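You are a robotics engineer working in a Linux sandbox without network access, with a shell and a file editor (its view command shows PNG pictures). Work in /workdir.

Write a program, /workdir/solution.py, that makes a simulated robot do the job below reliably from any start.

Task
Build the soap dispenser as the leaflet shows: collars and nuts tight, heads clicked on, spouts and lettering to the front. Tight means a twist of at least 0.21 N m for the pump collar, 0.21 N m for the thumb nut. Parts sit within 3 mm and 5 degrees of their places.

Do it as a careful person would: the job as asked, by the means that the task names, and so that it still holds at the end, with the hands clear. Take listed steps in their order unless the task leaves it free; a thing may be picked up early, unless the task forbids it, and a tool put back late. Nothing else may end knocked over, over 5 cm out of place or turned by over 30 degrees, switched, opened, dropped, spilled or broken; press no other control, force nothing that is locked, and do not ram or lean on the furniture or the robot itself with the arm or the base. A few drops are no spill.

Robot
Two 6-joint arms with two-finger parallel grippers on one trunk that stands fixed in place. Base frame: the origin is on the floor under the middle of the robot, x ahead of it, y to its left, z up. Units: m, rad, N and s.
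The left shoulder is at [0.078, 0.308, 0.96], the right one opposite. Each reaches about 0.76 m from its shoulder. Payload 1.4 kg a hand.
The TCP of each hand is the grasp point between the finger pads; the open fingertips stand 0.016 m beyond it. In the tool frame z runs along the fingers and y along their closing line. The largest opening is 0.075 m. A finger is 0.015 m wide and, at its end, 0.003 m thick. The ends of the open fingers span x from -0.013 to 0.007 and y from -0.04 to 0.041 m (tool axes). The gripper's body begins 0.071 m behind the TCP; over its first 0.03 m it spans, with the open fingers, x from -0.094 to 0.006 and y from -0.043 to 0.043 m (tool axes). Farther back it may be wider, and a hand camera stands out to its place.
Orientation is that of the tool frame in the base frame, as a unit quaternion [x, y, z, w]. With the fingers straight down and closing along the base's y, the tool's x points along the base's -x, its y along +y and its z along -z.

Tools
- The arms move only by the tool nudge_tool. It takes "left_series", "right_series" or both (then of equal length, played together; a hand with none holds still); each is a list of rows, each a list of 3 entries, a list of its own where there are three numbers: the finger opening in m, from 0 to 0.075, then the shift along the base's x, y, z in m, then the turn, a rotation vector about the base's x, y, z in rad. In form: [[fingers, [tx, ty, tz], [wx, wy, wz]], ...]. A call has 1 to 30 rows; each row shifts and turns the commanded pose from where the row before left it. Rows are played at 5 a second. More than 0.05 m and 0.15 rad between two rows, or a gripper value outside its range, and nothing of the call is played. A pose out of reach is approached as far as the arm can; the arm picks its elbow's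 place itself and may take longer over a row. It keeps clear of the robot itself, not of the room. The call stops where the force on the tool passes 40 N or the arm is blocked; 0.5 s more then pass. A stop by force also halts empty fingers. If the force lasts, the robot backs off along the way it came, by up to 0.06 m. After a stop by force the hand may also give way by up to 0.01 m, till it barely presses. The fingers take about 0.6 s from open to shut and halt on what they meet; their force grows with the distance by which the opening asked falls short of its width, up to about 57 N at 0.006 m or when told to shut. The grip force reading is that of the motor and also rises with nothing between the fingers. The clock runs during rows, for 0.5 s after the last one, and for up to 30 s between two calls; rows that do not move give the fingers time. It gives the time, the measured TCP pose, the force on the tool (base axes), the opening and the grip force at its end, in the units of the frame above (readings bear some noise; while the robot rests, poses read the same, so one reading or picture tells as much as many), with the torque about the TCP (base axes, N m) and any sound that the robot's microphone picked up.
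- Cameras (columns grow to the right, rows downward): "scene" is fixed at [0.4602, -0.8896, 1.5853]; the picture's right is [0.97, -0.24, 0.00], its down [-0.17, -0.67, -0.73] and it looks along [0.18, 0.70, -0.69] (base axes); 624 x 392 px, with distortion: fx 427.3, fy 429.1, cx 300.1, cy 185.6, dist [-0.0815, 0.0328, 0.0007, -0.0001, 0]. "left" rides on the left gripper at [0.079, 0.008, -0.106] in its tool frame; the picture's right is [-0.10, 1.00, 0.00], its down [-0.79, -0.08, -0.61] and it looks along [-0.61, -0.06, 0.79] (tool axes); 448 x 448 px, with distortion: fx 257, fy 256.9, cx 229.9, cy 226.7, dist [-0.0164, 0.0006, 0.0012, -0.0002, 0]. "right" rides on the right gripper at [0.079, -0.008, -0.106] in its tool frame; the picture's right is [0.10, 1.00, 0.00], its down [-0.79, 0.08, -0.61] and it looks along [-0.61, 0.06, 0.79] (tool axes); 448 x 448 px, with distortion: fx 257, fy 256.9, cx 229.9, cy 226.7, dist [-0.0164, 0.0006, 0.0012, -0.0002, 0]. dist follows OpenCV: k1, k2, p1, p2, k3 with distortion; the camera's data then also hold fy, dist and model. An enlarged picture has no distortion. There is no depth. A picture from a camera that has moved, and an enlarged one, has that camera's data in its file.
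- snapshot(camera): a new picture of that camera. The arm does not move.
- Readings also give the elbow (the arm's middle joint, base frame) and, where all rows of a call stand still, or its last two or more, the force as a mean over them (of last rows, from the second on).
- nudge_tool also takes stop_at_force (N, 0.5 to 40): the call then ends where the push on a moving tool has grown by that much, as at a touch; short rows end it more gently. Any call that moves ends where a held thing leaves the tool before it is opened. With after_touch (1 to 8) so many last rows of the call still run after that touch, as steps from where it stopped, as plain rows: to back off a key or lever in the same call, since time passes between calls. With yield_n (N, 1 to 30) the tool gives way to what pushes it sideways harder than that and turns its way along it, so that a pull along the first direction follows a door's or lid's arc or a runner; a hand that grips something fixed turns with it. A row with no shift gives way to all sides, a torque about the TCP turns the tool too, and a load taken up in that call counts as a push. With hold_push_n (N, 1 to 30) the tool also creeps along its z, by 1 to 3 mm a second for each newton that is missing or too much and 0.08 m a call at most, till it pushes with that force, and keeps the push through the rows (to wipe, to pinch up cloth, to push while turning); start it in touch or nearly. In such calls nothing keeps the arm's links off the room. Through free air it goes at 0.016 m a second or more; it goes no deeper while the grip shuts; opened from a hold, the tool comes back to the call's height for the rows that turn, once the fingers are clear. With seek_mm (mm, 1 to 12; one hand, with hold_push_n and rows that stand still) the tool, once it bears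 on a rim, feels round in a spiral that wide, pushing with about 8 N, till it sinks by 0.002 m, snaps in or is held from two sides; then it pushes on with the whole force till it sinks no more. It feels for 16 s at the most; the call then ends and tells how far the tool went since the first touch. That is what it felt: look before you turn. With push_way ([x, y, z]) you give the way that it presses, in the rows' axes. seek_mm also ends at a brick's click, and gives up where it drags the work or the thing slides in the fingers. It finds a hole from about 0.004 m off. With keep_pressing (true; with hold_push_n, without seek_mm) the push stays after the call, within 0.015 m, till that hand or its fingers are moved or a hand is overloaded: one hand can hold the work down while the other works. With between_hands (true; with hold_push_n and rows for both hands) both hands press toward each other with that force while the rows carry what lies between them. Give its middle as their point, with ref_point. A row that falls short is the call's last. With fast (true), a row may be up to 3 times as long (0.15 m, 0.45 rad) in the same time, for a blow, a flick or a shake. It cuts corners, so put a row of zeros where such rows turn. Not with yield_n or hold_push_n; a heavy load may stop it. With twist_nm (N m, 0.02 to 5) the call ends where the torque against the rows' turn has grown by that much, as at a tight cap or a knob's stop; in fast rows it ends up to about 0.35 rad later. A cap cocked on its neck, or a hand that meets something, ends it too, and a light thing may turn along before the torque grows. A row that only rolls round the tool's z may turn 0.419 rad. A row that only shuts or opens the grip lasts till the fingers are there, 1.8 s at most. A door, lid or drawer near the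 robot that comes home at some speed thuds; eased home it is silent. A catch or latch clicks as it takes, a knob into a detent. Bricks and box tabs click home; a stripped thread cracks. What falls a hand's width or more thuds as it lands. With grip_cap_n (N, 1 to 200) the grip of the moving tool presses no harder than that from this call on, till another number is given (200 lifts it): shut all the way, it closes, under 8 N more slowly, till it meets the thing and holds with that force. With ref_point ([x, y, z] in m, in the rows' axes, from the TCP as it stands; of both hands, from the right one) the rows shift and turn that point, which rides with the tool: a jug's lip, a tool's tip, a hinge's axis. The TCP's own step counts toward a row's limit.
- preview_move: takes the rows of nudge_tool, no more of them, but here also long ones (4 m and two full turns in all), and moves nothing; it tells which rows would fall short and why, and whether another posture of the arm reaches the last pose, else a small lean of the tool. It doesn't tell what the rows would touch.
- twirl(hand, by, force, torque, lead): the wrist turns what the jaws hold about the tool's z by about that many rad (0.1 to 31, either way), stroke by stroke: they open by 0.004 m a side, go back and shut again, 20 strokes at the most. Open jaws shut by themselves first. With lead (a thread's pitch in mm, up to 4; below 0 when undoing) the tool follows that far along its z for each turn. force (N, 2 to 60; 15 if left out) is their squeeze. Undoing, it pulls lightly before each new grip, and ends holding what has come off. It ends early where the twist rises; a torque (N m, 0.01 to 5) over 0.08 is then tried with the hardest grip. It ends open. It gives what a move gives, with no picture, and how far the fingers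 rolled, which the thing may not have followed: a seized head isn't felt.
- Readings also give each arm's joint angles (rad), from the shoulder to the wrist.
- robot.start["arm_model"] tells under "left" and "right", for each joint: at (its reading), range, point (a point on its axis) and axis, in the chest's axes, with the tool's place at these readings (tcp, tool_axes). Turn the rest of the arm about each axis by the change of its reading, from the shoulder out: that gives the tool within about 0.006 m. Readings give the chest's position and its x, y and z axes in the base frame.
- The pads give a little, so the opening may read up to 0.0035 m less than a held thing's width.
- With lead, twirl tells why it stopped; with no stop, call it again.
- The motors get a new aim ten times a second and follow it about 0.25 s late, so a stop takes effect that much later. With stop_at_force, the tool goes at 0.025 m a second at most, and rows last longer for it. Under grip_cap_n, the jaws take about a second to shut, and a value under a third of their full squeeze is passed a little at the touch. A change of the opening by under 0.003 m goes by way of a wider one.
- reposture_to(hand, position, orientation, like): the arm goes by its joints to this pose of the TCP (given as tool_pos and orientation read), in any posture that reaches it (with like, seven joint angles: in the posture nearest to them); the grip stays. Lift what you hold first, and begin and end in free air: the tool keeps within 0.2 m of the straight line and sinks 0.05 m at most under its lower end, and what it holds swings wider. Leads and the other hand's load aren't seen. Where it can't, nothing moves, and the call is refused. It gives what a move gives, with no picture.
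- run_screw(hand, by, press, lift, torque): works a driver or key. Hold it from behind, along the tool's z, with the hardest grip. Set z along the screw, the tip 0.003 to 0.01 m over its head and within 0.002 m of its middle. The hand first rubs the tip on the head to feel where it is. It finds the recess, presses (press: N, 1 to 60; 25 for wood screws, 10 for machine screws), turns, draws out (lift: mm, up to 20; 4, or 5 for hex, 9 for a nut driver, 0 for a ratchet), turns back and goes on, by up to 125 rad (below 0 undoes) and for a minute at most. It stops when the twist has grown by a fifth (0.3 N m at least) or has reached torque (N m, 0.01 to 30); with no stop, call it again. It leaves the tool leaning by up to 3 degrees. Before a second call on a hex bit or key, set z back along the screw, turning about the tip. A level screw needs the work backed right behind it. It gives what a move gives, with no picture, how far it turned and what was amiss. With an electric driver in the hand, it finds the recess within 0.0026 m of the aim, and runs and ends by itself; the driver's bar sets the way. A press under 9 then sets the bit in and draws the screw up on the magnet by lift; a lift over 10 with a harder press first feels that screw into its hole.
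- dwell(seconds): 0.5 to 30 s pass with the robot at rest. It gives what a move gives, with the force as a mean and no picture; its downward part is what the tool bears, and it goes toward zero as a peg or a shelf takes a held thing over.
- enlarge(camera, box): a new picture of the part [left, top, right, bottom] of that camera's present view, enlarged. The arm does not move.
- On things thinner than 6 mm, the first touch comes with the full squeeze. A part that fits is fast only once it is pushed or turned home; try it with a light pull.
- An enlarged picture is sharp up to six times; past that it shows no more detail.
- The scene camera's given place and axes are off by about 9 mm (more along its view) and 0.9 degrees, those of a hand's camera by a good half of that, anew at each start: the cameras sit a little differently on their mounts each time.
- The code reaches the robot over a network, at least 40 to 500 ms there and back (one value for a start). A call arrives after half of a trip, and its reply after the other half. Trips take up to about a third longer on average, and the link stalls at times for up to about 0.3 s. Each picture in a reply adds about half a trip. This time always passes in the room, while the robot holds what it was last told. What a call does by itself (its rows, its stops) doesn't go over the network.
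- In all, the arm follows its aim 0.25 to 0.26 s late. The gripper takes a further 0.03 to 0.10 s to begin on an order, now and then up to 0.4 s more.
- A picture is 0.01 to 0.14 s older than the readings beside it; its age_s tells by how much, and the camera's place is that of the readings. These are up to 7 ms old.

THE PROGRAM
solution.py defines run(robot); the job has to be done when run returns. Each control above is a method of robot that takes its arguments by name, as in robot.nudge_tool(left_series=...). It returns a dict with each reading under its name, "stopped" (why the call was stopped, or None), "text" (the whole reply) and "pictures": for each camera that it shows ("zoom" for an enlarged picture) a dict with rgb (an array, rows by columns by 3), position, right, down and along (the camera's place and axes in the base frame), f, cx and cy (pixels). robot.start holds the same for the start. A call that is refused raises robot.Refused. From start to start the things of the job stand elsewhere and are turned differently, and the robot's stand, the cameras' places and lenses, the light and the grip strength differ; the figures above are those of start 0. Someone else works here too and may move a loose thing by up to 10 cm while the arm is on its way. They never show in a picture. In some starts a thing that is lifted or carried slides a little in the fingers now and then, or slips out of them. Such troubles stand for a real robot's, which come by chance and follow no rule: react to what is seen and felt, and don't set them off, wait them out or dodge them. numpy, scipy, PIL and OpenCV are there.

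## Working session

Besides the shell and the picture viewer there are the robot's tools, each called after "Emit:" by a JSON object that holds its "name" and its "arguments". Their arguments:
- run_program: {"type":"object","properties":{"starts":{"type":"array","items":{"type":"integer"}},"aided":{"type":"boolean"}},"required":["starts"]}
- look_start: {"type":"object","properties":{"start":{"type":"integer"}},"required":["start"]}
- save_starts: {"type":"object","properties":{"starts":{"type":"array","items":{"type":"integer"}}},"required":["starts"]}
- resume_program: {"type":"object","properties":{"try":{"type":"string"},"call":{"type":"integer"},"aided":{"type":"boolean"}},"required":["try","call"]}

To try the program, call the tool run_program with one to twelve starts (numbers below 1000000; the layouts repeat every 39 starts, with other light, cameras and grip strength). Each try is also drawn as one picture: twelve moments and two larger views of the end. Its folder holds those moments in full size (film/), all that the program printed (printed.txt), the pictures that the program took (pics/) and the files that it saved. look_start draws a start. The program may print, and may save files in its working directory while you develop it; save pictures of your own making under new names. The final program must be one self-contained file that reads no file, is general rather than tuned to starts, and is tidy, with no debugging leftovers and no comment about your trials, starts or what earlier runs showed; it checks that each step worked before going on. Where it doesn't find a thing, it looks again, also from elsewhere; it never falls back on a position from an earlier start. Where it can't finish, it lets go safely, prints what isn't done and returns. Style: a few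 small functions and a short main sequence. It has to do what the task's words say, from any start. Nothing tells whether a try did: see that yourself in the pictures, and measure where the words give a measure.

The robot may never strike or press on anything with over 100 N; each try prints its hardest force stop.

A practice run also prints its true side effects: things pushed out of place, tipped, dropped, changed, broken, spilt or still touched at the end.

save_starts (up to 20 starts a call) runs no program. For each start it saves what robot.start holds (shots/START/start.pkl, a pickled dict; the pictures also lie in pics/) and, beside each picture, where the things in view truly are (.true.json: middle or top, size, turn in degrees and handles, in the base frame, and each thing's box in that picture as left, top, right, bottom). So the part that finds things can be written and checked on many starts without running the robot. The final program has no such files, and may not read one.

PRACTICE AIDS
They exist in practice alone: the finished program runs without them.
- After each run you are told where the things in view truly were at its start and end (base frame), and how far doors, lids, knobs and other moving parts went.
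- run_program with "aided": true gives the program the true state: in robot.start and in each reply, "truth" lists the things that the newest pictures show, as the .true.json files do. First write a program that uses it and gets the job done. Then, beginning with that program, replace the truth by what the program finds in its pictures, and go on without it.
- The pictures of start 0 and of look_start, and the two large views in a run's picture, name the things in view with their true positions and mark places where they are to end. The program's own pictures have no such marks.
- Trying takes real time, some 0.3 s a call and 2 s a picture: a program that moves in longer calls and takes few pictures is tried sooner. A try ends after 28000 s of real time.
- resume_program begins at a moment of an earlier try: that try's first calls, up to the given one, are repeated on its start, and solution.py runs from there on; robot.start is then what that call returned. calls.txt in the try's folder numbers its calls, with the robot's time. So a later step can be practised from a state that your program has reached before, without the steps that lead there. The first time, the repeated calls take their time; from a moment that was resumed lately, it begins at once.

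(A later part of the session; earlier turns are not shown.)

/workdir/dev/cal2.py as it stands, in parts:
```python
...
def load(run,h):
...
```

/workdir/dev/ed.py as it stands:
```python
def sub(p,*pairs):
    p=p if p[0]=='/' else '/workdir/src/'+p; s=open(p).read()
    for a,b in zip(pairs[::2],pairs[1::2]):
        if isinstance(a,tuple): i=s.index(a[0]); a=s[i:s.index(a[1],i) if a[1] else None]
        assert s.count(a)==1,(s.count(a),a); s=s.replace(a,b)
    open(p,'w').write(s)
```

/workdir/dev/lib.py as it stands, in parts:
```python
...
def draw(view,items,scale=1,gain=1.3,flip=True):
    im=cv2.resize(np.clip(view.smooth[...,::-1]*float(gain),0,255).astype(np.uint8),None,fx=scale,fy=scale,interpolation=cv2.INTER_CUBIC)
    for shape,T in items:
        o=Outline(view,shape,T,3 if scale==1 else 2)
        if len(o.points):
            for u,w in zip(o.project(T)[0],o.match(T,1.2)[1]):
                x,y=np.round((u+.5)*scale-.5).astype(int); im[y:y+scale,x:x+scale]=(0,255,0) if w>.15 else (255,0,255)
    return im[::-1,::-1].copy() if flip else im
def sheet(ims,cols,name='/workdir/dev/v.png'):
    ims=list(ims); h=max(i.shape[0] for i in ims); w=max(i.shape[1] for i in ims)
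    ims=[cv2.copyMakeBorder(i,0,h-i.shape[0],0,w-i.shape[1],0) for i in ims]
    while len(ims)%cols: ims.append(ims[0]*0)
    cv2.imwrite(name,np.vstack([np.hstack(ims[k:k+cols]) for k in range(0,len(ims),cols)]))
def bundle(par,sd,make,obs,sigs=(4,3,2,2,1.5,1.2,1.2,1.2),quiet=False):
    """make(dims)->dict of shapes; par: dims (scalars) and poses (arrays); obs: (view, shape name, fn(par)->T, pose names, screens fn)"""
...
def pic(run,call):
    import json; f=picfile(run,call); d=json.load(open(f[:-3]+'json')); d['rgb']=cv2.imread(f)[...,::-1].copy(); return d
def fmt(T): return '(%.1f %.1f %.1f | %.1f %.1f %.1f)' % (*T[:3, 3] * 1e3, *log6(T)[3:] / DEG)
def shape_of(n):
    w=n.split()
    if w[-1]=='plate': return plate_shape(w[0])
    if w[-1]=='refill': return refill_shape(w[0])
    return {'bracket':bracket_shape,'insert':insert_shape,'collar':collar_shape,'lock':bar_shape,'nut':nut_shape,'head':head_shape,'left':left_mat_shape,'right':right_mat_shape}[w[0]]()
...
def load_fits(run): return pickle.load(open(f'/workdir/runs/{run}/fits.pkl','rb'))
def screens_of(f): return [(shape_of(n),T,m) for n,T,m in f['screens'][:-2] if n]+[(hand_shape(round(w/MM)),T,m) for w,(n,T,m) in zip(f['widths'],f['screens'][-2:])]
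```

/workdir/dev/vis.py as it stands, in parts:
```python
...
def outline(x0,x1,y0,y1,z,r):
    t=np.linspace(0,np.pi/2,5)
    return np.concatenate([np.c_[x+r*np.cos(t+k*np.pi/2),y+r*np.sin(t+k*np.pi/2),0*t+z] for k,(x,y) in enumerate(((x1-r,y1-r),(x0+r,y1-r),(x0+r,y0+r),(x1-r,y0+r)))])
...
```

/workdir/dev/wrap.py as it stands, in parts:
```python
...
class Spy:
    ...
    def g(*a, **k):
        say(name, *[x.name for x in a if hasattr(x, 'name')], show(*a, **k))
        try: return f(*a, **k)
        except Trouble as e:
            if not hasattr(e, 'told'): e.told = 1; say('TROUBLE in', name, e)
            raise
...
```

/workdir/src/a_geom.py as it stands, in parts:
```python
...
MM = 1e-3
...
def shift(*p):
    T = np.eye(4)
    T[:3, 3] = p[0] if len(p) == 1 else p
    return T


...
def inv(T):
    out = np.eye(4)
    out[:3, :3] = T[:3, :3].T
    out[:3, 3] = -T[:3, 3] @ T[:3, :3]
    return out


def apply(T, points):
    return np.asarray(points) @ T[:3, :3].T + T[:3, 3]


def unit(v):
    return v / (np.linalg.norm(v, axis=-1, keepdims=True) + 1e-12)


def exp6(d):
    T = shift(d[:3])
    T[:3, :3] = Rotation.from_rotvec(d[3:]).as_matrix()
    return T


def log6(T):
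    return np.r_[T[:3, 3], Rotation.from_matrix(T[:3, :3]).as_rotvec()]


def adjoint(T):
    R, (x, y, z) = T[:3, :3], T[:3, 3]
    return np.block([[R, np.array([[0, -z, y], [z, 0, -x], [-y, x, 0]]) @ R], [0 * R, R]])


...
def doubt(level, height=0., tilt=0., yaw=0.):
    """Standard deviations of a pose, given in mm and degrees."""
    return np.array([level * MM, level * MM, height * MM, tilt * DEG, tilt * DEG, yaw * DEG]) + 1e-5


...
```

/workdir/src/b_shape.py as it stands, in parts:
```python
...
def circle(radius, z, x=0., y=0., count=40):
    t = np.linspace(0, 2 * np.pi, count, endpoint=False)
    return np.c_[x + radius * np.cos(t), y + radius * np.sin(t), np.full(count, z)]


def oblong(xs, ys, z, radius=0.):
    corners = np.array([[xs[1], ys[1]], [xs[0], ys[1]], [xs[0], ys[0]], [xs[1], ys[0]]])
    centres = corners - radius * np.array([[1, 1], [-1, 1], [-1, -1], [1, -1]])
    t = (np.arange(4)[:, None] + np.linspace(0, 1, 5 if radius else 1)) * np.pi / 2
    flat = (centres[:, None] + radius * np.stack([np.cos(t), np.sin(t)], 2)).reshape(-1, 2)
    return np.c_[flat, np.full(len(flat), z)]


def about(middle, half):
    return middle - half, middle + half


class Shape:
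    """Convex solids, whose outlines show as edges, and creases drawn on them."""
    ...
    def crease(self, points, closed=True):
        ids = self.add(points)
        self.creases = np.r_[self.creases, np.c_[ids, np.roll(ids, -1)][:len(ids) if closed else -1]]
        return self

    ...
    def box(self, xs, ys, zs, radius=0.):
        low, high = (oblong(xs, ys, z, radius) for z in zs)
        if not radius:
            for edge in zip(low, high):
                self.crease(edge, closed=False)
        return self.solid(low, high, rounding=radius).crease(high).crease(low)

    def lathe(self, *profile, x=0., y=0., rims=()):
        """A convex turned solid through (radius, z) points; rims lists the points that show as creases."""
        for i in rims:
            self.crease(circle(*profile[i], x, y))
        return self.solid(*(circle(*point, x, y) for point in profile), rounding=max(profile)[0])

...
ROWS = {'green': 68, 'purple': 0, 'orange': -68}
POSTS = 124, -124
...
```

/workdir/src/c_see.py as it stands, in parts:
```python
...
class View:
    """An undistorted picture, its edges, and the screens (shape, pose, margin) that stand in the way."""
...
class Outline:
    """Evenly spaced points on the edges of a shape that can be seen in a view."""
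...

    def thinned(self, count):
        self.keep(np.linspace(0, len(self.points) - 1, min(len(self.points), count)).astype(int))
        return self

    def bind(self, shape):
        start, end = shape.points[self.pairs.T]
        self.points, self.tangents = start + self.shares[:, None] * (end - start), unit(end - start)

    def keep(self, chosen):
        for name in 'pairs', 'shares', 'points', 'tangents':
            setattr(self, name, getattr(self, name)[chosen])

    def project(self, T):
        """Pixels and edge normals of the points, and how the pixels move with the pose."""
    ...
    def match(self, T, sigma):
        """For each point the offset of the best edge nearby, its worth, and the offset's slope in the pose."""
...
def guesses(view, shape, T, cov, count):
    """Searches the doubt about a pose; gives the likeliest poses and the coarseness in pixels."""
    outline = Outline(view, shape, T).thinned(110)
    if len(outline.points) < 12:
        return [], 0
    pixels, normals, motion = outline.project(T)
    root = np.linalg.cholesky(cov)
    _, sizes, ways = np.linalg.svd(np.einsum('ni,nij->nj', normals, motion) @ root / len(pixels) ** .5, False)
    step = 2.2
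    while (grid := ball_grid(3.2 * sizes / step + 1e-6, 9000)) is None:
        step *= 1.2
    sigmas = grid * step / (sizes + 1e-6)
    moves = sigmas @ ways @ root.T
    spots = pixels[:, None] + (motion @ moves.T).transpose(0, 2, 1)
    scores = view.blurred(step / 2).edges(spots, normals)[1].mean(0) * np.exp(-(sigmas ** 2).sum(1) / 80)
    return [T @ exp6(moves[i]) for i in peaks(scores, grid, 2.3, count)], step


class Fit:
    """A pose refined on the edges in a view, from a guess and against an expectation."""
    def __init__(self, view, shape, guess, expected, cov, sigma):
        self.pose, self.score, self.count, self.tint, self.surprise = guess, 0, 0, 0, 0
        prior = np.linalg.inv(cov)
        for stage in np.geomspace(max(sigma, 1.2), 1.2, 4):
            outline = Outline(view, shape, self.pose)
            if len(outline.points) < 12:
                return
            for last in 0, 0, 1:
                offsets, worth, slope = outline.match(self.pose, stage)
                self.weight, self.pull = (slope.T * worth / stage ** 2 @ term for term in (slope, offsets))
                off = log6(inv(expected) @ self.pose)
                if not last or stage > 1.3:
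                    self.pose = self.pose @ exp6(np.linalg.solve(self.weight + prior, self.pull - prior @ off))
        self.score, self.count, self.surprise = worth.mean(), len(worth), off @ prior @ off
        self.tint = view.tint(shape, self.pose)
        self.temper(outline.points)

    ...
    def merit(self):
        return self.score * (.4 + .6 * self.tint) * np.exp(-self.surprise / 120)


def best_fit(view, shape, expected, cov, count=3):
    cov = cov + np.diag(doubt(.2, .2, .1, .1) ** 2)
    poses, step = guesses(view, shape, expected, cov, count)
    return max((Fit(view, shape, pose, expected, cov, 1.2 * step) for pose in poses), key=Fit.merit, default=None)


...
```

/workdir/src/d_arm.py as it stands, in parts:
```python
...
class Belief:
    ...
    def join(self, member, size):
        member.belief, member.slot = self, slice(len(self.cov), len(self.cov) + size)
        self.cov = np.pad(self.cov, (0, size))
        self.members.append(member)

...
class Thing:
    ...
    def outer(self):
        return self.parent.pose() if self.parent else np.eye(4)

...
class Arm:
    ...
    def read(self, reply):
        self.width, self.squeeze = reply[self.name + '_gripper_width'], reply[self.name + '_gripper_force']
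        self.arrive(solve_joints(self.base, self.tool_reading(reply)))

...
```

```bash
cd /workdir; cat dev/met8.py; cp -r src dev/src_012; python3 - <<'E'
exec(open('dev/ed.py').read())
sub('c_see.py',
("    def thinned(self, count):","    def bind"),
'''    def thinned(self, count, weights=None):
        """Keeps so many points, the more densely the greater their weights."""
        total = np.cumsum(np.ones(len(self.points)) if weights is None else weights)
        self.keep(np.unique(np.searchsorted(total, (np.arange(count) + .5) / count * total[-1])) if len(total) else [])
        return self

    def leverage(self, T, cov):
        """Shares by which the points count if each direction of doubt is to count alike."""
        _, normals, motion = self.project(T)
        slope = np.einsum('ni,nij->nj', normals, motion)
        shares = (slope @ np.linalg.inv(slope.T @ slope + len(slope) / 10 * np.linalg.inv(cov)) * slope).sum(1)
        shares = np.minimum(shares / shares.mean(), 6) + .3
        return shares / shares.sum()

''',
'''    outline = Outline(view, shape, T).thinned(110)
    if len(outline.points) < 12:
        return [], 0
    pixels, normals, motion = outline.project(T)
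''','''    outline = Outline(view, shape, T)
    if len(outline.points) < 12:
        return [], 0
    pixels, normals, motion = outline.thinned(140, outline.leverage(T, cov)).project(T)
''',
"self.score, self.count, self.surprise = worth.mean(), len(worth), off @ prior @ off",
"self.score, self.count, self.surprise = worth @ outline.leverage(self.pose, cov), len(worth), off @ prior @ off")
E
cat > dev/met9.py <<'E'
exec(open('/workdir/dev/lib.py').read())
run='012_start10'; F=[f for f in load_fits(run) if f['name']=='bracket' and f['pic']>=98]; sh=shape_of('bracket'); ims=[]
for f in F[:6]+F[6::7]:
    v=View(pic(run,f['pic'])); v.screens=screens_of(f); E=f['exp']
    R=np.zeros((6,6)); R[:3,:3]=R[3:,3:]=E[:3,:3].T
    s=unit(apply(inv(E),np.zeros(3))-[-.03,-.068,.028])
    cov=f['cov']+np.diag(doubt(1,1,.3,.3)**2); cov[:3,:3]+=np.outer(s,s)*(3*MM)**2
    t=time.time(); P,step=guesses(v,sh,E,cov,4); fits=sorted([Fit(v,sh,p,E,cov,1.2*step) for p in P],key=lambda g:-g.merit())
    print(f['pic'],'%.1f'%step,'%.2fs'%(time.time()-t),' '.join('[%.2f %s]'%(g.score,log6(inv(f['pose'])@g.pose)[:3]*1e3) for g in fits))
    ims.append(draw(v,[(sh,fits[0].pose)]))
sheet(ims[:6],3)
E
python3 dev/met9.py
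```

```text
exec(open('/workdir/dev/lib.py').read())
D=dict(x0=-230,x1=27,my=120,mr=9,t=8,bx=19.5,by=99,z0=107.5,z1=117,br=3,lx=19.5,ly0=92.4,ly1=99,cx=-67,nx=-200,hx=-125,fz=117)
def make(p):
    s=Shape().box((p['x0'],p['x1']),(-p['my'],p['my']),(-p['t'],0),p['mr']).box((-p['bx'],p['bx']),(-p['by'],p['by']),(p['z0'],p['z1']),p['br'])
    for k in 1,-1:
        s.box((-p['lx'],p['lx']),sorted((k*p['ly0'],k*p['ly1'])),(0,p['z0']))
        s.lathe((13,0),(14,4),(14,10),(13,14.2),x=p['nx'],y=35*k)
    for k in 1,0,-1:
        s.lathe((15.5,0),(15.5,14.2),(14.5,17),x=p['cx'],y=70*k).lathe((11.6,p['fz']),(11.6,p['fz']+2),y=62*k,rims=[1]).lathe((2.55,4),(2.55,77),y=62*k).lathe((2.55,77),(7.5,87),(7.5,117),y=62*k)
    return {'m':s}
par=dict(D); sd={k:2 for k in D if k not in('cx','hx')}; obs=[]; g=0
for run in sorted(glob.glob('runs/011_*'))[:9]:
    for f in [f for f in pickle.load(open(run+'/fits.pkl','rb')) if f['good'] and f['name']=='right mat'][:6]:
        if g%3==2 and 0: continue
        v=View(pic(run,f['pic'])); scr=[(hand_shape(round(f['widths'][1]/MM)),f['screens'][-1][1],.003)]
        par['g%d'%g]=np.zeros(6); sd['g%d'%g]=np.array([.004]*3+[.02]*3)
        obs.append((v,'m',lambda q,A=f['pose'],g=g:A@exp6(q['g%d'%g]),['g%d'%g],lambda q,S,scr=scr:scr)); g+=1
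obs=obs[::2]; print(len(obs))
par=bundle(par,sd,make,obs,sigs=(4,3,3,2,2,1.5,1.2,1.2)); S=make(par)['m']
print(np.mean([par[o[3][0]] for o in obs],0)*1e3)
sheet([draw(o[0],[(S,o[2](par))],2,1.5)[:,:] for o in obs[2:12:5]],2)
98 2.2 0.39s [0.37 [ 0.43 -0.18 -0.2 ]] [0.28 [ 1.51  5.66 -1.02]] [0.19 [ 9.85 10.47 -4.12]] [0.22 [ 4.33 -0.69 -1.75]]
100 2.2 0.32s [0.43 [ 1.14 -2.33 -1.06]] [0.40 [ 0.28 -2.04 -0.26]] [0.41 [ 0.38 -1.98  0.03]] [0.38 [ 1.05  0.51 -1.06]]
109 2.2 0.34s [0.43 [ 1.03 -2.55 -0.99]] [0.40 [ 0.83  0.2  -0.77]] [0.41 [ 0.28 -2.28 -0.29]] [0.36 [-0.08  1.11  0.09]]
118 2.2 0.45s [0.44 [ 0.99 -2.61 -0.97]] [0.41 [ 0.25 -2.34 -0.26]] [0.40 [ 0.76  0.26 -0.7 ]] [0.37 [ 0.67  2.39 -0.61]]
134 2.2 0.44s [0.44 [ 0.43 -2.92 -0.46]] [0.44 [ 0.41 -2.92 -0.43]] [0.41 [-0.27 -2.64  0.22]] [0.37 [-0.5  -0.24  0.49]]
143 2.2 0.41s [0.43 [ 0.09 -2.62  0.08]] [0.35 [-0.06  0.59  0.22]] [0.35 [-0.62 -0.2   0.45]] [0.34 [-0.64 -0.24  0.49]]
152 2.2 0.42s [0.44 [ 0.16 -0.06 -0.17]] [0.39 [-0.32  0.03  0.07]] [0.37 [ 0.01  2.07 -0.03]] [0.33 [-0.73  3.3   0.44]]
227 2.2 0.42s [0.43 [ 0.18 -0.07 -0.25]] [0.39 [-0.25  0.03 -0.04]] [0.39 [-0.25  0.03 -0.03]] [0.37 [-0.11  1.69  0.27]]
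307 2.2 0.49s [0.42 [-0.01 -0.    0.02]] [0.42 [-0.02  0.01  0.05]] [0.34 [-0.54  1.46  0.32]] [0.33 [-0.09  1.16  0.22]]
383 2.2 0.60s [0.41 [ 0.1  -0.04 -0.13]] [0.41 [ 0.08 -0.04 -0.12]] [0.38 [-0.05  0.89  0.26]] [0.38 [ 0.15  0.84 -0.04]]
448 2.2 0.52s [0.39 [ 0.92 -1.95 -0.59]] [0.39 [ 0.92 -1.94 -0.59]] [0.39 [ 0.92 -1.95 -0.59]] [0.38 [ 0.91  0.48 -0.58]]
512 2.2 0.55s [0.43 [ 0.3   0.04 -0.28]] [0.42 [ 0.29  0.03 -0.28]] [0.40 [ 1.31  0.22 -0.83]] [0.39 [ 1.17 -2.64 -0.71]]
582 2.2 0.43s [0.47 [ 0.09  0.   -0.09]] [0.46 [ 0.08  0.   -0.08]] [0.45 [-0.11 -2.4   0.08]] [0.45 [-0.09 -2.4   0.06]]
647 2.2 0.43s [0.46 [ 0.02  0.01 -0.02]] [0.44 [-0.22 -2.36  0.17]] [0.41 [-0.07  0.89  0.04]] [0.42 [ 1.08 -2.74 -0.61]]
```

View /workdir/dev/v.png

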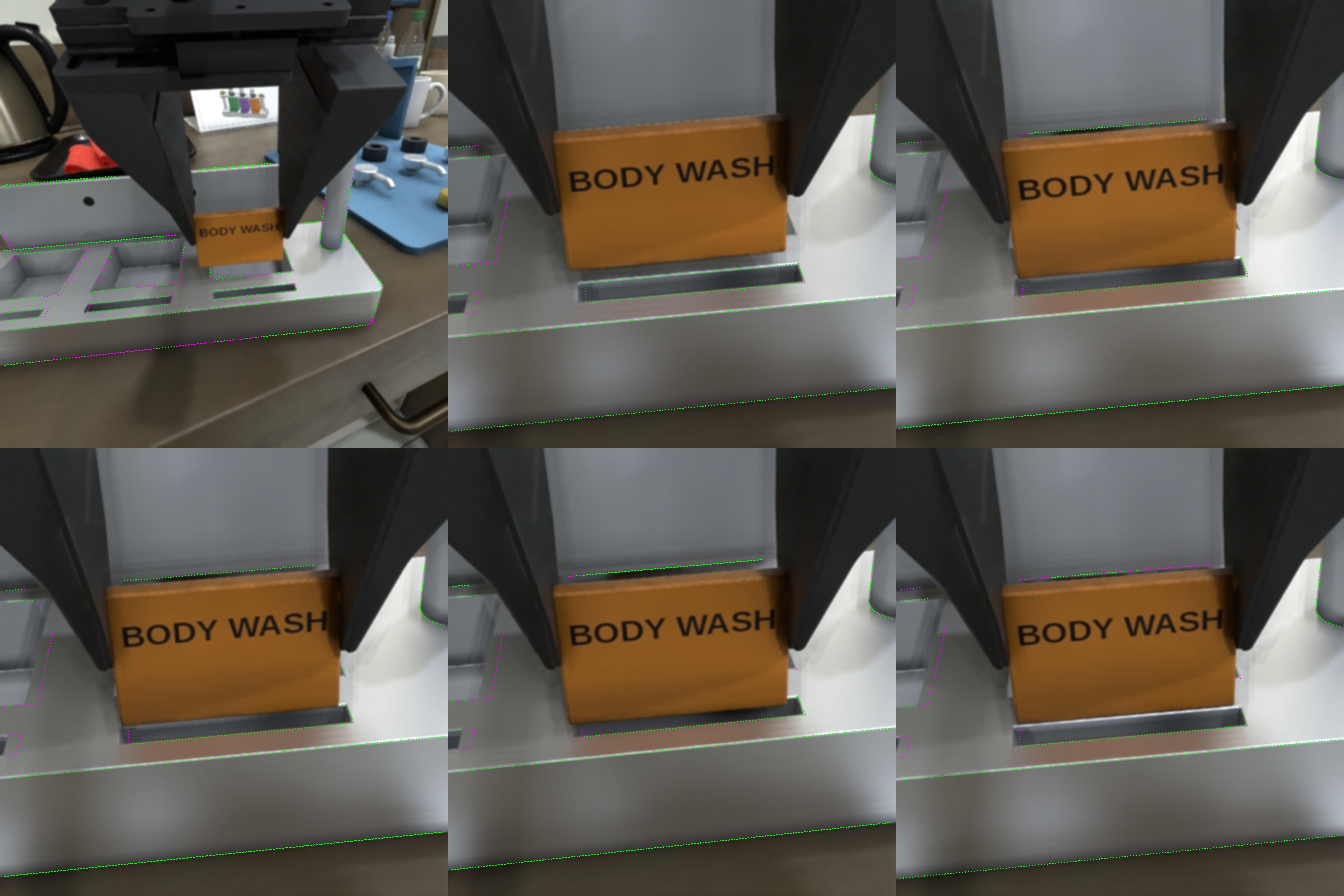

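```bash
cd /workdir; cat > dev/met9.py <<'E'
exec(open('/workdir/dev/lib.py').read())
run='012_start10'; F=[f for f in load_fits(run) if f['name']=='bracket']; sh=shape_of('bracket'); ims=[]
print([f['pic'] for f in F[:8]])
for f in F[:4]:
    v=View(pic(run,f['pic'])); v.screens=screens_of(f); E=f['exp']
    cov=f['cov']+np.diag(doubt(6,6,1.5,1.5)**2)
    t=time.time(); P,step=guesses(v,sh,E,cov,12); fits=sorted([Fit(v,sh,p,E,cov,1.2*step) for p in P],key=lambda g:-g.score)
    print(f['pic'],'%.1f'%step,'%.2fs'%(time.time()-t),'old',fmt(inv(E)@f['pose']),'sd',np.sqrt(np.diag(f['cov']))*1e3,'\n',' '.join('[%.2f %s]'%(g.score,fmt(inv(E)@g.pose)) for g in fits[:3]))
    ims.append(draw(v,[(sh,fits[0].pose)],2,1.1)[150:750])
sheet(ims[:4],2)
E
python3 dev/met9.py
```

```text
[53, 56, 98, 100, 109, 118, 134, 143]
53 2.6 1.86s old (-0.5 1.0 -0.0 | 0.2 0.0 -0.0) sd [2.44 2.49 1.31 5.22 5.33 5.2 ] 
 [0.41 (-0.4 1.0 -0.1 | 0.2 -0.0 -0.0)] [0.41 (-0.4 1.0 -0.1 | 0.2 -0.1 -0.0)] [0.41 (-0.4 1.0 -0.1 | 0.2 -0.0 -0.0)]
56 3.8 1.91s old (-5.2 -6.7 -0.9 | -1.3 0.0 -0.8) sd [12.27 16.37  1.84  6.99  7.7  42.2 ] 
 [0.46 (-4.8 -6.9 -1.3 | -1.6 -0.2 -0.9)] [0.46 (-4.8 -6.9 -1.3 | -1.6 -0.2 -0.9)] [0.46 (-4.8 -6.9 -1.3 | -1.6 -0.2 -0.9)]
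98 2.2 1.75s old (-1.1 -6.6 0.1 | -0.7 -0.3 -0.3) sd [2.05 2.2  1.34 5.74 5.8  6.74] 
 [0.37 (-1.6 -6.4 0.3 | -0.7 -0.1 -0.3)] [0.36 (-0.2 -7.0 -0.3 | -0.8 -0.8 -0.3)] [0.36 (0.1 -7.2 -0.5 | -0.7 -0.9 -0.3)]
100 4.6 1.77s old (0.9 -0.3 -0.6 | 0.1 -0.1 0.1) sd [0.85 0.91 0.5  3.21 3.45 4.54] 
 [0.44 (-0.7 -1.3 2.8 | 0.1 -2.1 0.1)] [0.44 (-0.7 -1.3 2.8 | 0.1 -2.1 0.1)] [0.43 (2.1 -2.7 -1.6 | -0.3 -0.8 -0.2)]
```

View /workdir/dev/v.png

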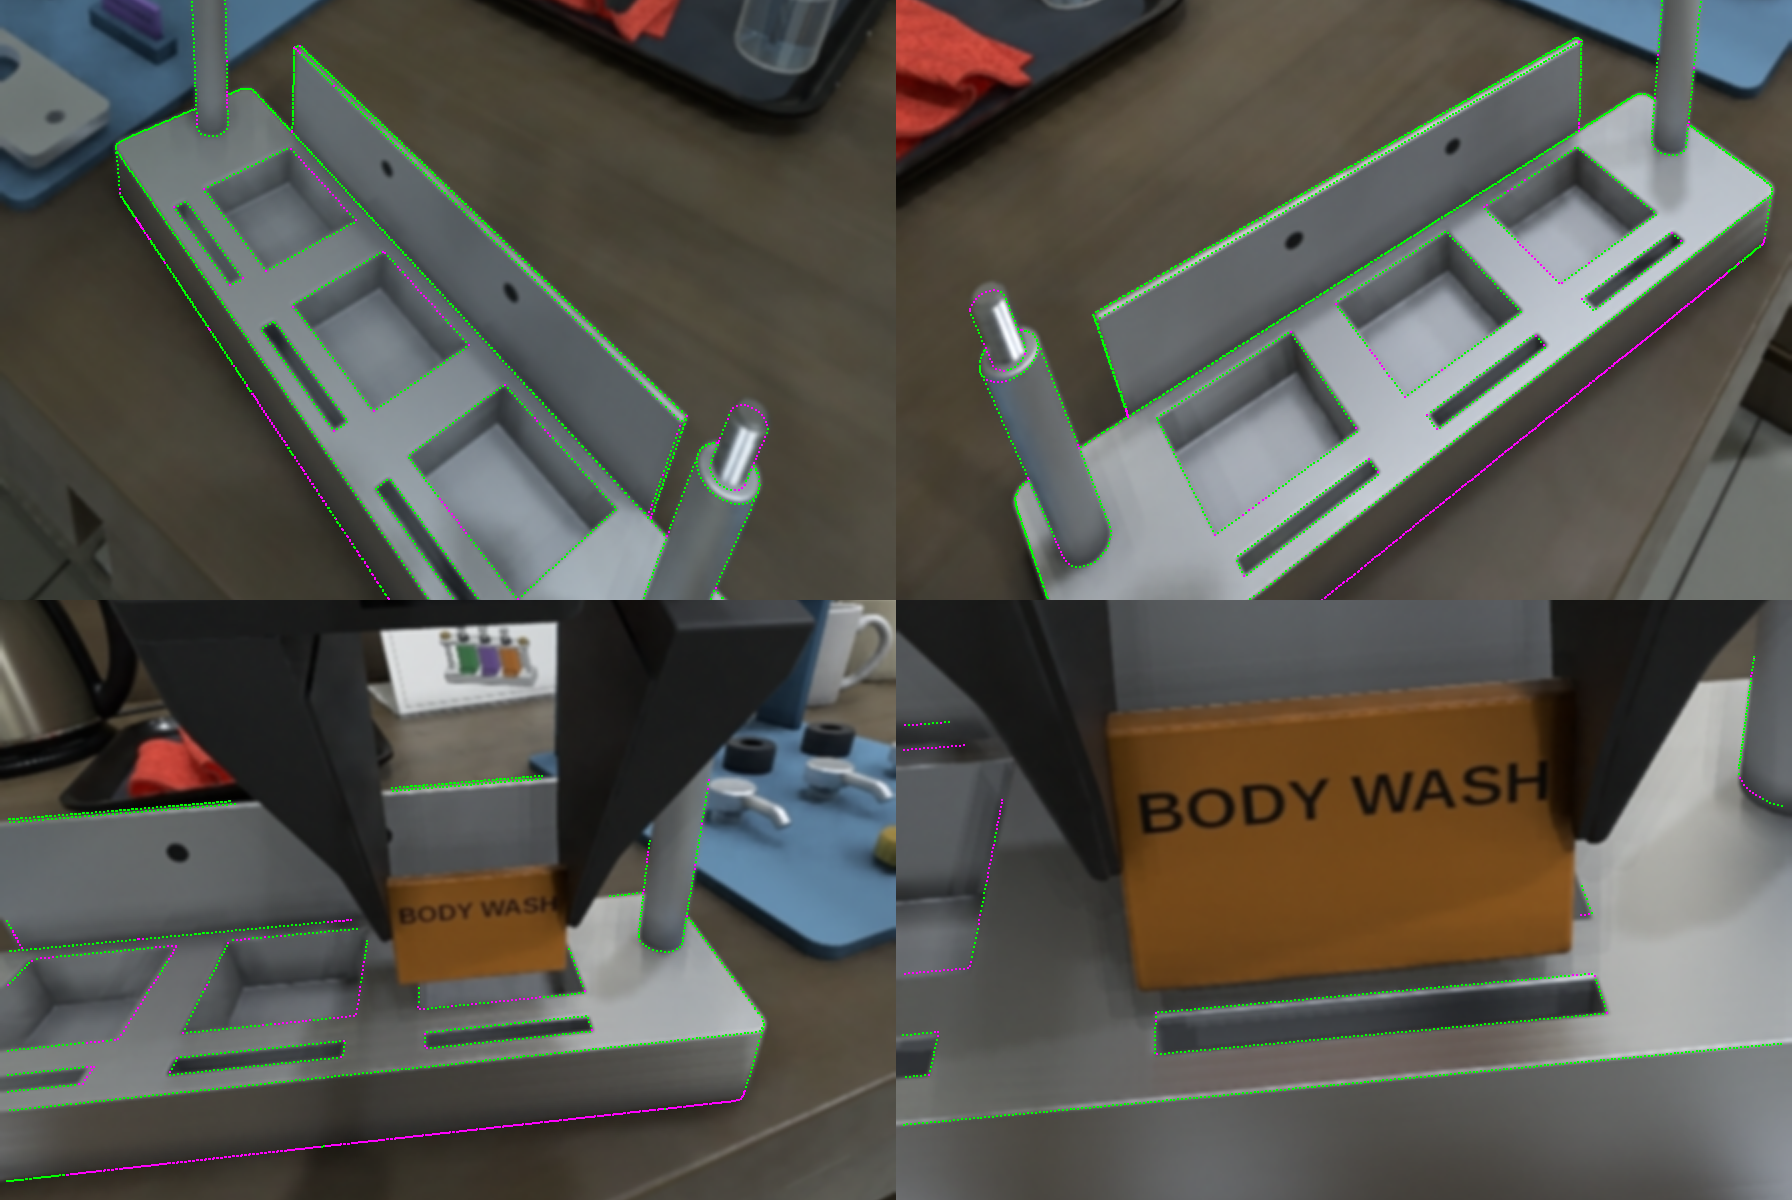

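```bash
cd /workdir; cat > dev/met9.py <<'E'
exec(open('/workdir/dev/lib.py').read())
run='012_start10'; F=[f for f in load_fits(run) if f['name']=='bracket']; sh=shape_of('bracket'); ims=[]
for f in F[2:5]:
    v=View(pic(run,f['pic'])); v.screens=screens_of(f); E=f['pose']; s=unit(apply(inv(E),np.zeros(3))-[-.03,-.09,.028]); print(f['pic'],s); best=None
    for d in range(-2,12):
        G=E@shift(s*d*MM); cov=np.diag(doubt(2,2,1,1)**2); cov[:3,:3]-=np.outer(s,s)*(1.99*MM)**2; A=adjoint(shift(-.03,-.09,.028)); cov=A@cov@A.T
        g=Fit(v,sh,G,G,cov,2.5); o=Outline(v,sh,g.pose); w=o.match(g.pose,1.2)[1]; _,N,_=o.project(g.pose); steep=abs(N[:,0])>.6
        print(d,'%.3f %.3f steep %.3f'%(g.score,w.mean(),w[steep].mean()),fmt(inv(G)@g.pose))
        if best is None or w[steep].mean()>best[0]: best=w[steep].mean(),g.pose
    ims.append(draw(v,[(sh,best[1])],2,1.3)[150:750])
sheet(ims[:2],2)
E
python3 dev/met9.py
```

```text
98 [-0.68  0.21  0.7 ]
-2 0.364 0.375 steep 0.274 (0.0 -0.3 0.7 | 0.1 -0.7 0.1)
-1 0.370 0.374 steep 0.291 (0.3 -0.3 0.2 | -0.1 -0.5 -0.0)
0 0.371 0.374 steep 0.318 (0.5 -0.2 -0.2 | -0.1 -0.3 -0.1)
1 0.374 0.371 steep 0.359 (0.5 -0.0 -0.5 | -0.2 0.1 -0.2)
2 0.376 0.369 steep 0.387 (0.5 0.0 -0.9 | -0.2 0.4 -0.3)
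3 0.376 0.364 steep 0.399 (0.7 -0.0 -1.4 | -0.3 0.7 -0.4)
4 0.366 0.357 steep 0.389 (0.8 -0.0 -1.9 | -0.4 1.0 -0.5)
5 0.355 0.345 steep 0.358 (1.1 0.0 -2.4 | -0.5 1.2 -0.7)
6 0.342 0.332 steep 0.323 (1.4 0.1 -2.9 | -0.7 1.4 -0.9)
7 0.325 0.318 steep 0.292 (1.6 0.2 -3.3 | -0.8 1.6 -1.1)
8 0.242 0.232 steep 0.256 (0.7 1.7 0.5 | 0.3 -0.7 0.1)
9 0.237 0.231 steep 0.245 (0.2 2.0 0.5 | 0.4 -0.2 0.3)
10 0.231 0.229 steep 0.238 (-0.1 2.3 0.3 | 0.5 0.2 0.4)
11 0.226 0.226 steep 0.222 (-0.7 2.4 0.3 | 0.7 0.9 0.5)
100 [-0.73  0.19  0.66]
-2 0.367 0.433 steep 0.134 (-2.0 1.3 1.9 | 1.4 0.3 1.1)
-1 0.355 0.428 steep 0.106 (-1.0 0.6 0.9 | 0.6 0.1 0.5)
0 0.353 0.425 steep 0.121 (0.1 0.0 -0.0 | 0.0 0.0 0.0)
1 0.378 0.466 steep 0.116 (0.1 -0.8 1.1 | -0.0 -1.3 0.0)
2 0.438 0.497 steep 0.342 (0.5 -1.6 1.1 | -0.2 -1.7 -0.1)
3 0.449 0.507 steep 0.385 (0.8 -1.6 1.1 | -0.2 -1.9 -0.1)
4 0.455 0.510 steep 0.364 (1.3 -1.7 0.9 | -0.1 -2.1 -0.1)
5 0.442 0.496 steep 0.292 (1.7 -1.8 0.8 | -0.2 -2.2 -0.1)
6 0.362 0.409 steep 0.257 (2.6 -1.9 0.0 | -0.7 -2.4 -0.5)
7 0.340 0.395 steep 0.204 (3.7 -2.2 -0.9 | -1.3 -2.5 -1.0)
8 0.327 0.381 steep 0.194 (4.6 -2.4 -1.7 | -1.8 -2.7 -1.4)
9 0.277 0.310 steep 0.233 (1.4 -1.5 0.2 | -0.2 -1.3 -0.1)
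10 0.268 0.301 steep 0.250 (-1.4 -0.7 1.2 | 0.7 0.4 0.7)
11 0.272 0.302 steep 0.261 (-1.7 -0.6 1.1 | 0.7 0.7 0.8)
109 [-0.75  0.19  0.64]
-2 0.378 0.439 steep 0.130 (-2.0 1.0 1.6 | 1.2 0.3 1.0)
-1 0.361 0.423 steep 0.131 (-1.2 0.6 1.1 | 0.8 0.1 0.7)
0 0.377 0.437 steep 0.120 (-0.1 0.1 0.1 | 0.2 0.0 0.1)
1 0.372 0.430 steep 0.115 (0.9 -0.3 -0.9 | -0.3 0.0 -0.3)
2 0.358 0.419 steep 0.104 (1.9 -0.7 -1.9 | -0.8 0.1 -0.6)
3 0.344 0.406 steep 0.030 (4.0 0.8 -3.8 | -1.5 -0.4 -1.3)
4 0.295 0.349 steep 0.009 (5.1 1.9 -4.7 | -1.9 -0.5 -1.7)
5 0.263 0.287 steep 0.021 (6.4 1.3 -6.0 | -2.9 -0.1 -3.0)
6 0.333 0.318 steep 0.298 (-0.5 -1.8 -1.0 | -0.2 1.1 -0.0)
7 0.327 0.312 steep 0.310 (-1.2 -1.5 -0.6 | 0.0 1.4 0.2)
8 0.320 0.308 steep 0.288 (-1.1 -1.5 -0.9 | -0.0 1.6 0.1)
9 0.317 0.305 steep 0.284 (-1.7 -1.2 -0.6 | 0.2 1.9 0.3)
10 0.316 0.302 steep 0.282 (-1.6 -1.2 -0.8 | 0.2 2.0 0.3)
11 0.309 0.297 steep 0.267 (-1.9 -1.1 -0.8 | 0.2 2.3 0.4)
```

View /workdir/dev/v.png

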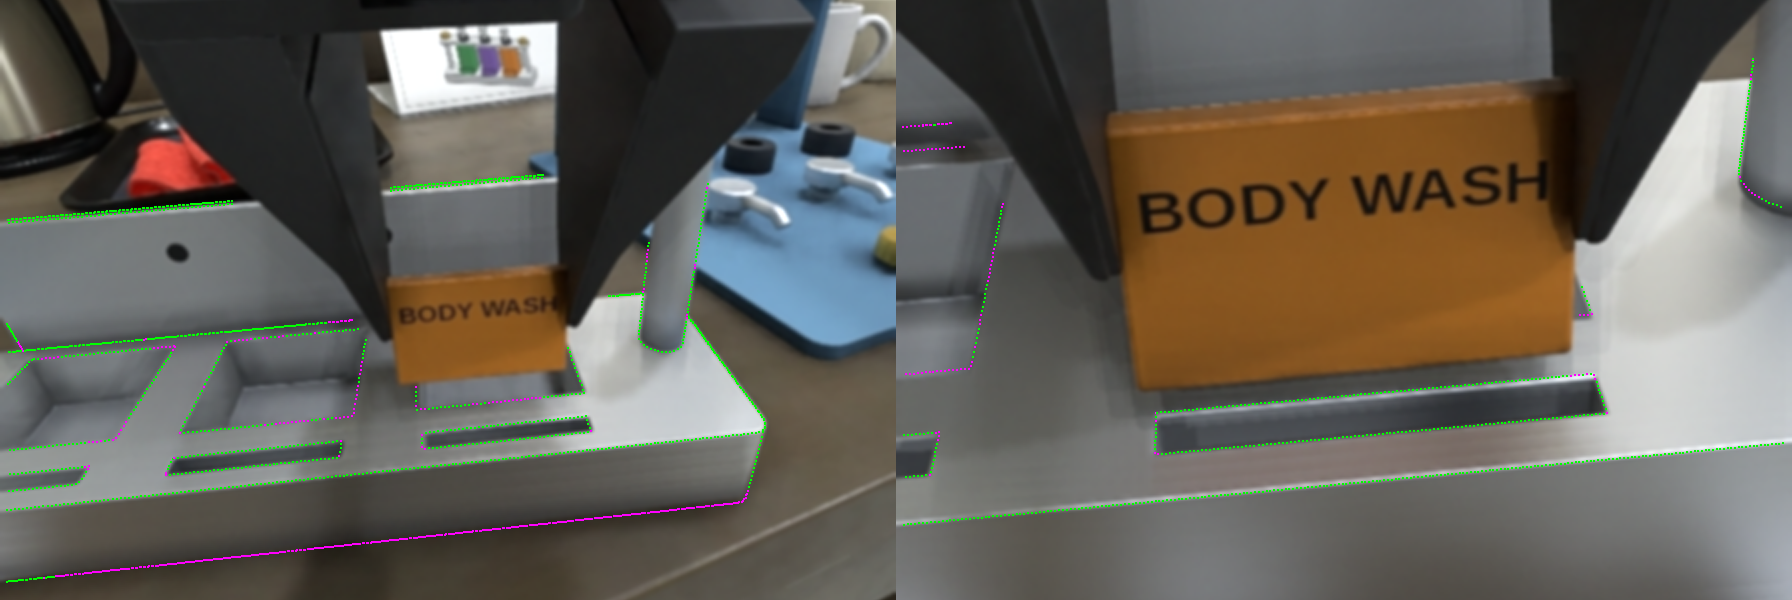

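```bash
cd /workdir; cat > dev/met10.py <<'E'
exec(open('/workdir/dev/lib.py').read())
D=dict(x0=-43,x1=28,hy=138,z0=0,r=5,w0=28,w1=30.7,wy=100,wz=77.2,px=21.9,py=24.9,sx=-34,sw=2.9,sy=22.9,pr=7,pz=115.6,sr=4,sz=136,dy=45,dz=56,dr=2.8)
def make(p):
    s=Shape('grey').box((p['x0'],p['x1']),(-p['hy'],p['hy']),(p['z0'],28),p['r']).box((p['w0'],p['w1']),(-p['wy'],p['wy']),(0,p['wz']))
    for y in ROWS.values(): s.crease(oblong(about(0,p['px']),about(y,p['py']),28)).crease(oblong(about(p['sx'],p['sw']),about(y,p['sy']),28))
    for y in POSTS: s.lathe((p['pr'],28),(p['pr'],p['pz']),y=y,rims=[1]).lathe((p['sr'],p['pz']),(p['sr'],p['sz']-.7),(p['sr']-.7,p['sz']),y=y)
    for k in 1,-1: s.crease(circle(p['dr'],p['w0'],p['dz'],k*p['dy'],16)[:,::-1])
    return {'m':s}
par=dict(D); sd={k:1.5 for k in D}; obs=[]; g=0; sh=shape_of('bracket')
src=[(r.split('/')[-1],f) for r in sorted(glob.glob('runs/01[12]_*')) for f in pickle.load(open(r+'/fits.pkl','rb')) if f['good'] and f['name']=='bracket' and f['pic']<90]
F=[f for f in load_fits('012_start10') if f['name']=='bracket' and f['pic']>=98]; src+=[('012_start10',f) for f in F if f['pic']>145][::9]+[('012_start10',f) for f in F if pic('012_start10',f['pic'])['f']<400]
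for run,f in src:
    v=View(pic(run,f['pic'])); scr=screens_of(f); v.screens=scr
    b=best_fit(v,sh,f['pose'],np.diag(doubt(1.5,1.5,.4,.4)**2),5)
    par['g%d'%g]=np.zeros(6); sd['g%d'%g]=np.array([.003]*3+[.01]*3)
    obs.append((v,'m',lambda q,A=b.pose,g=g:A@exp6(q['g%d'%g]),['g%d'%g],lambda q,S,scr=scr:scr)); g+=1
print(len(obs))
# holes: rectify the wall
acc=[]
for o in obs:
    T=o[2](par); eye=apply(inv(T),np.zeros(3))
    if eye[0]<-.1:
        yy,zz=np.meshgrid(np.arange(100,-100,-.25),np.arange(80,25,-.25)); U=o[0].pixels(apply(T,np.stack([yy*0+28,yy,zz],2)*MM)).astype(np.float32); acc.append(cv2.remap(o[0].smooth,U,None,1).mean(2))
m=np.median(acc,0); cv2.imwrite('dev/w.png',m*1.5); d=cv2.GaussianBlur(m,(0,0),6)
for half in (slice(0,400),slice(400,800)):
    i,j=np.unravel_index(d[30:180,half].argmin(),(150,400)); print('hole',100-(j+half.start)*.25,80-(i+30)*.25); par['dy']=abs(100-(j+half.start)*.25); par['dz']=80-(i+30)*.25
par=bundle(par,sd,make,obs,sigs=(3,3,2,2,1.5,1.5,1.2,1.2,1.2)); S=make(par)['m']
for o in obs: o[0].screens=o[4](0,0)
sheet([draw(o[0],[(S,o[2](par))],2,1.3)[150:750] for o in (obs[3],obs[-6],obs[-4],obs[-1])],2)
E
time python3 dev/met10.py
```

```text
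32
hole 34.0 62.0
hole -34.0 62.0
score 0.48 x0=-42.87(0.04) x1=27.94(0.05) hy=138.17(0.05) z0=1.51(0.05) r=4.77(0.21) w0=28.04(0.06) w1=30.92(0.06) wy=99.94(0.05) wz=76.29(0.07) px=21.60(0.04) py=24.86(0.03) sx=-33.91(0.04) sw=2.63(0.02) sy=22.98(0.06) pr=6.96(0.02) pz=115.78(0.11) sr=3.67(0.05) sz=138.22(0.19) dy=34.04(0.17) dz=61.58(0.19) dr=3.47(0.13)[ WARN:0@20.306] global loadsave.cpp:1063 imwrite_ Unsupported depth image for selected encoder is fallbacked to CV_8U.

real	0m36.801s
user	0m41.890s
sys	0m0.909s
```

View /workdir/dev/v.png

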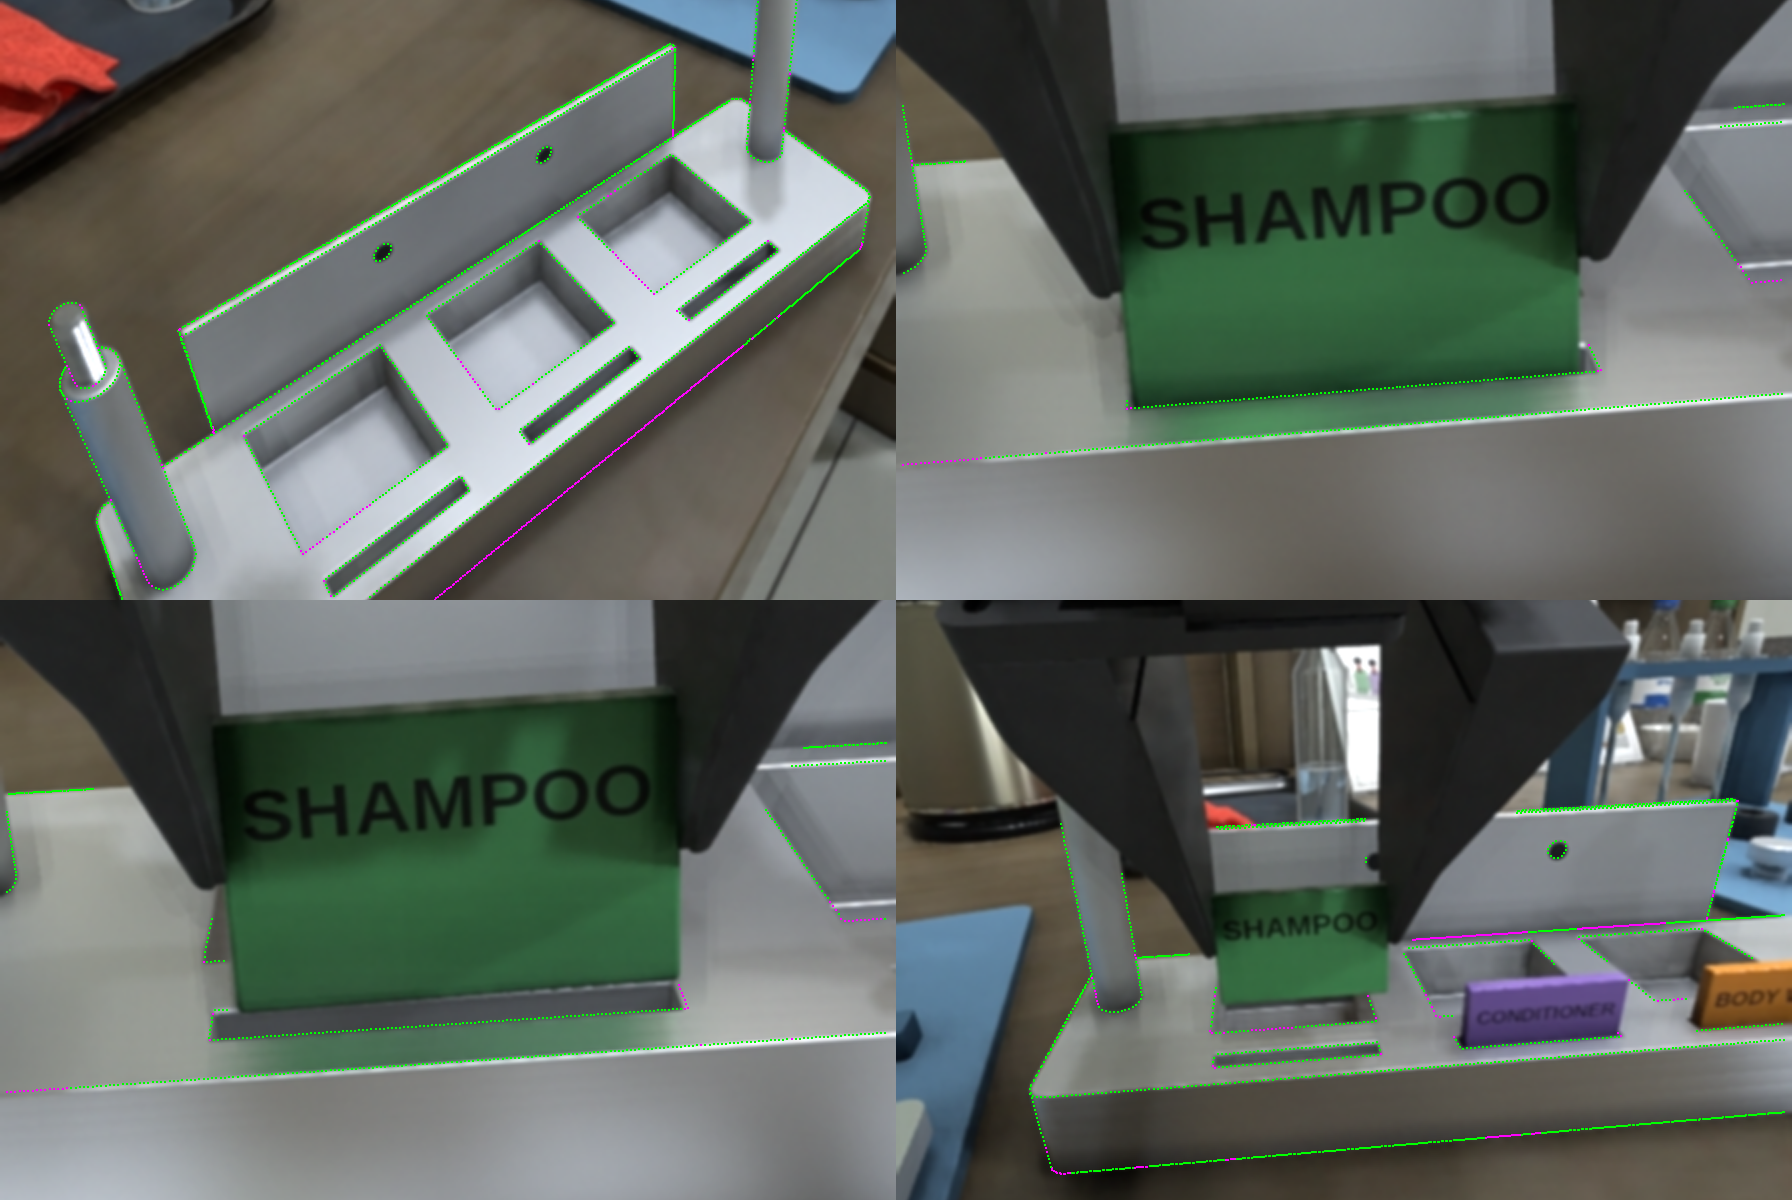

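```bash
cd /workdir; python3 - <<'E'
exec(open('dev/ed.py').read())
sub('/workdir/dev/met10.py',
("D=dict(","def make"),"D=dict(x0=-43,x1=28,hy=138,z0=2,r=5,w0=28,w1=31,wy=100,wz=76.3,pf=-21.3,pb=21.8,py=24.9,sx=-34,sw=2.6,sy=22.9,pr=7,pz=115.8,sr=3.8,sz=138,dy=34,dz=62,dr=3.5)\n",
"oblong(about(0,p['px'])","oblong((p['pf'],p['pb'])",
("# holes","par=bundle"),"")
E
python3 dev/met10.py; python3 - <<'E'
import json
print([t for t in json.load(open('/workdir/shots/10/pics/000_scene.true.json'))['things'] if 'bracket' in t['name'] or 'plate' in t['name'] or 'shampoo' in t['name']])
E
python3 - <<'E'
exec(open('/workdir/dev/lib.py').read())
ims=[]
for c in (582,647):
    p=pic('012_start10',c)['rgb'][::-1,::-1,::-1]; ims.append(cv2.resize(np.clip((p[130:310,300:448].astype(float)-60)*2,0,255).astype(np.uint8),None,fx=3,fy=3,interpolation=cv2.INTER_CUBIC))
p=pic('012_start10',100)['rgb'][::-1,::-1,::-1]; ims.append(cv2.resize(np.clip((p[150:330,:148].astype(float)-40)*2.5,0,255).astype(np.uint8),None,fx=3,fy=3,interpolation=cv2.INTER_CUBIC))
sheet(ims,3,'/workdir/dev/w.png')
E
```

```text
32
score 0.46 x0=-43.12(0.06) x1=27.64(0.08) hy=138.14(0.05) z0=1.84(0.07) r=4.81(0.20) w0=27.88(0.07) w1=30.77(0.07) wy=99.91(0.05) wz=76.15(0.07) pf=-21.91(0.07) pb=21.18(0.09) py=24.84(0.04) sx=-34.12(0.06) sw=2.62(0.02) sy=22.94(0.06) pr=6.96(0.02) pz=115.61(0.12) sr=3.65(0.05) sz=138.10(0.20) dy=34.04(0.17) dz=61.41(0.19) dr=3.49(0.13)
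[{'name': 'dispenser bracket', 'centre': [0.404, -0.077, 0.818], 'size': [0.276, 0.074, 0.136], 'yaw': -106.0, 'tilt': 0, 'foot_top_z': [0.75, 0.886], 'box': [219, 154, 247, 261]}, {'name': 'shampoo plate', 'centre': [0.478, 0.225, 0.773], 'size': [0.044, 0.004, 0.03], 'yaw': -90.0, 'tilt': 0, 'foot_top_z': [0.758, 0.788], 'box': [225, 130, 230, 143]}, {'name': 'shampoo refill', 'centre': [0.54, 0.186, 0.82], 'size': [0.048, 0.042, 0.124], 'yaw': 48.0, 'tilt': 0, 'foot_top_z': [0.758, 0.882], 'box': [238, 113, 257, 149]}, {'name': 'conditioner plate', 'centre': [0.478, 0.135, 0.773], 'size': [0.044, 0.004, 0.03], 'yaw': -90.0, 'tilt': 0, 'foot_top_z': [0.758, 0.788], 'box': [233, 148, 238, 162]}, {'name': 'body wash plate', 'centre': [0.478, 0.315, 0.773], 'size': [0.044, 0.004, 0.03], 'yaw': -90.0, 'tilt': 0, 'foot_top_z': [0.758, 0.788], 'box': [218, 113, 223, 125]}]
```

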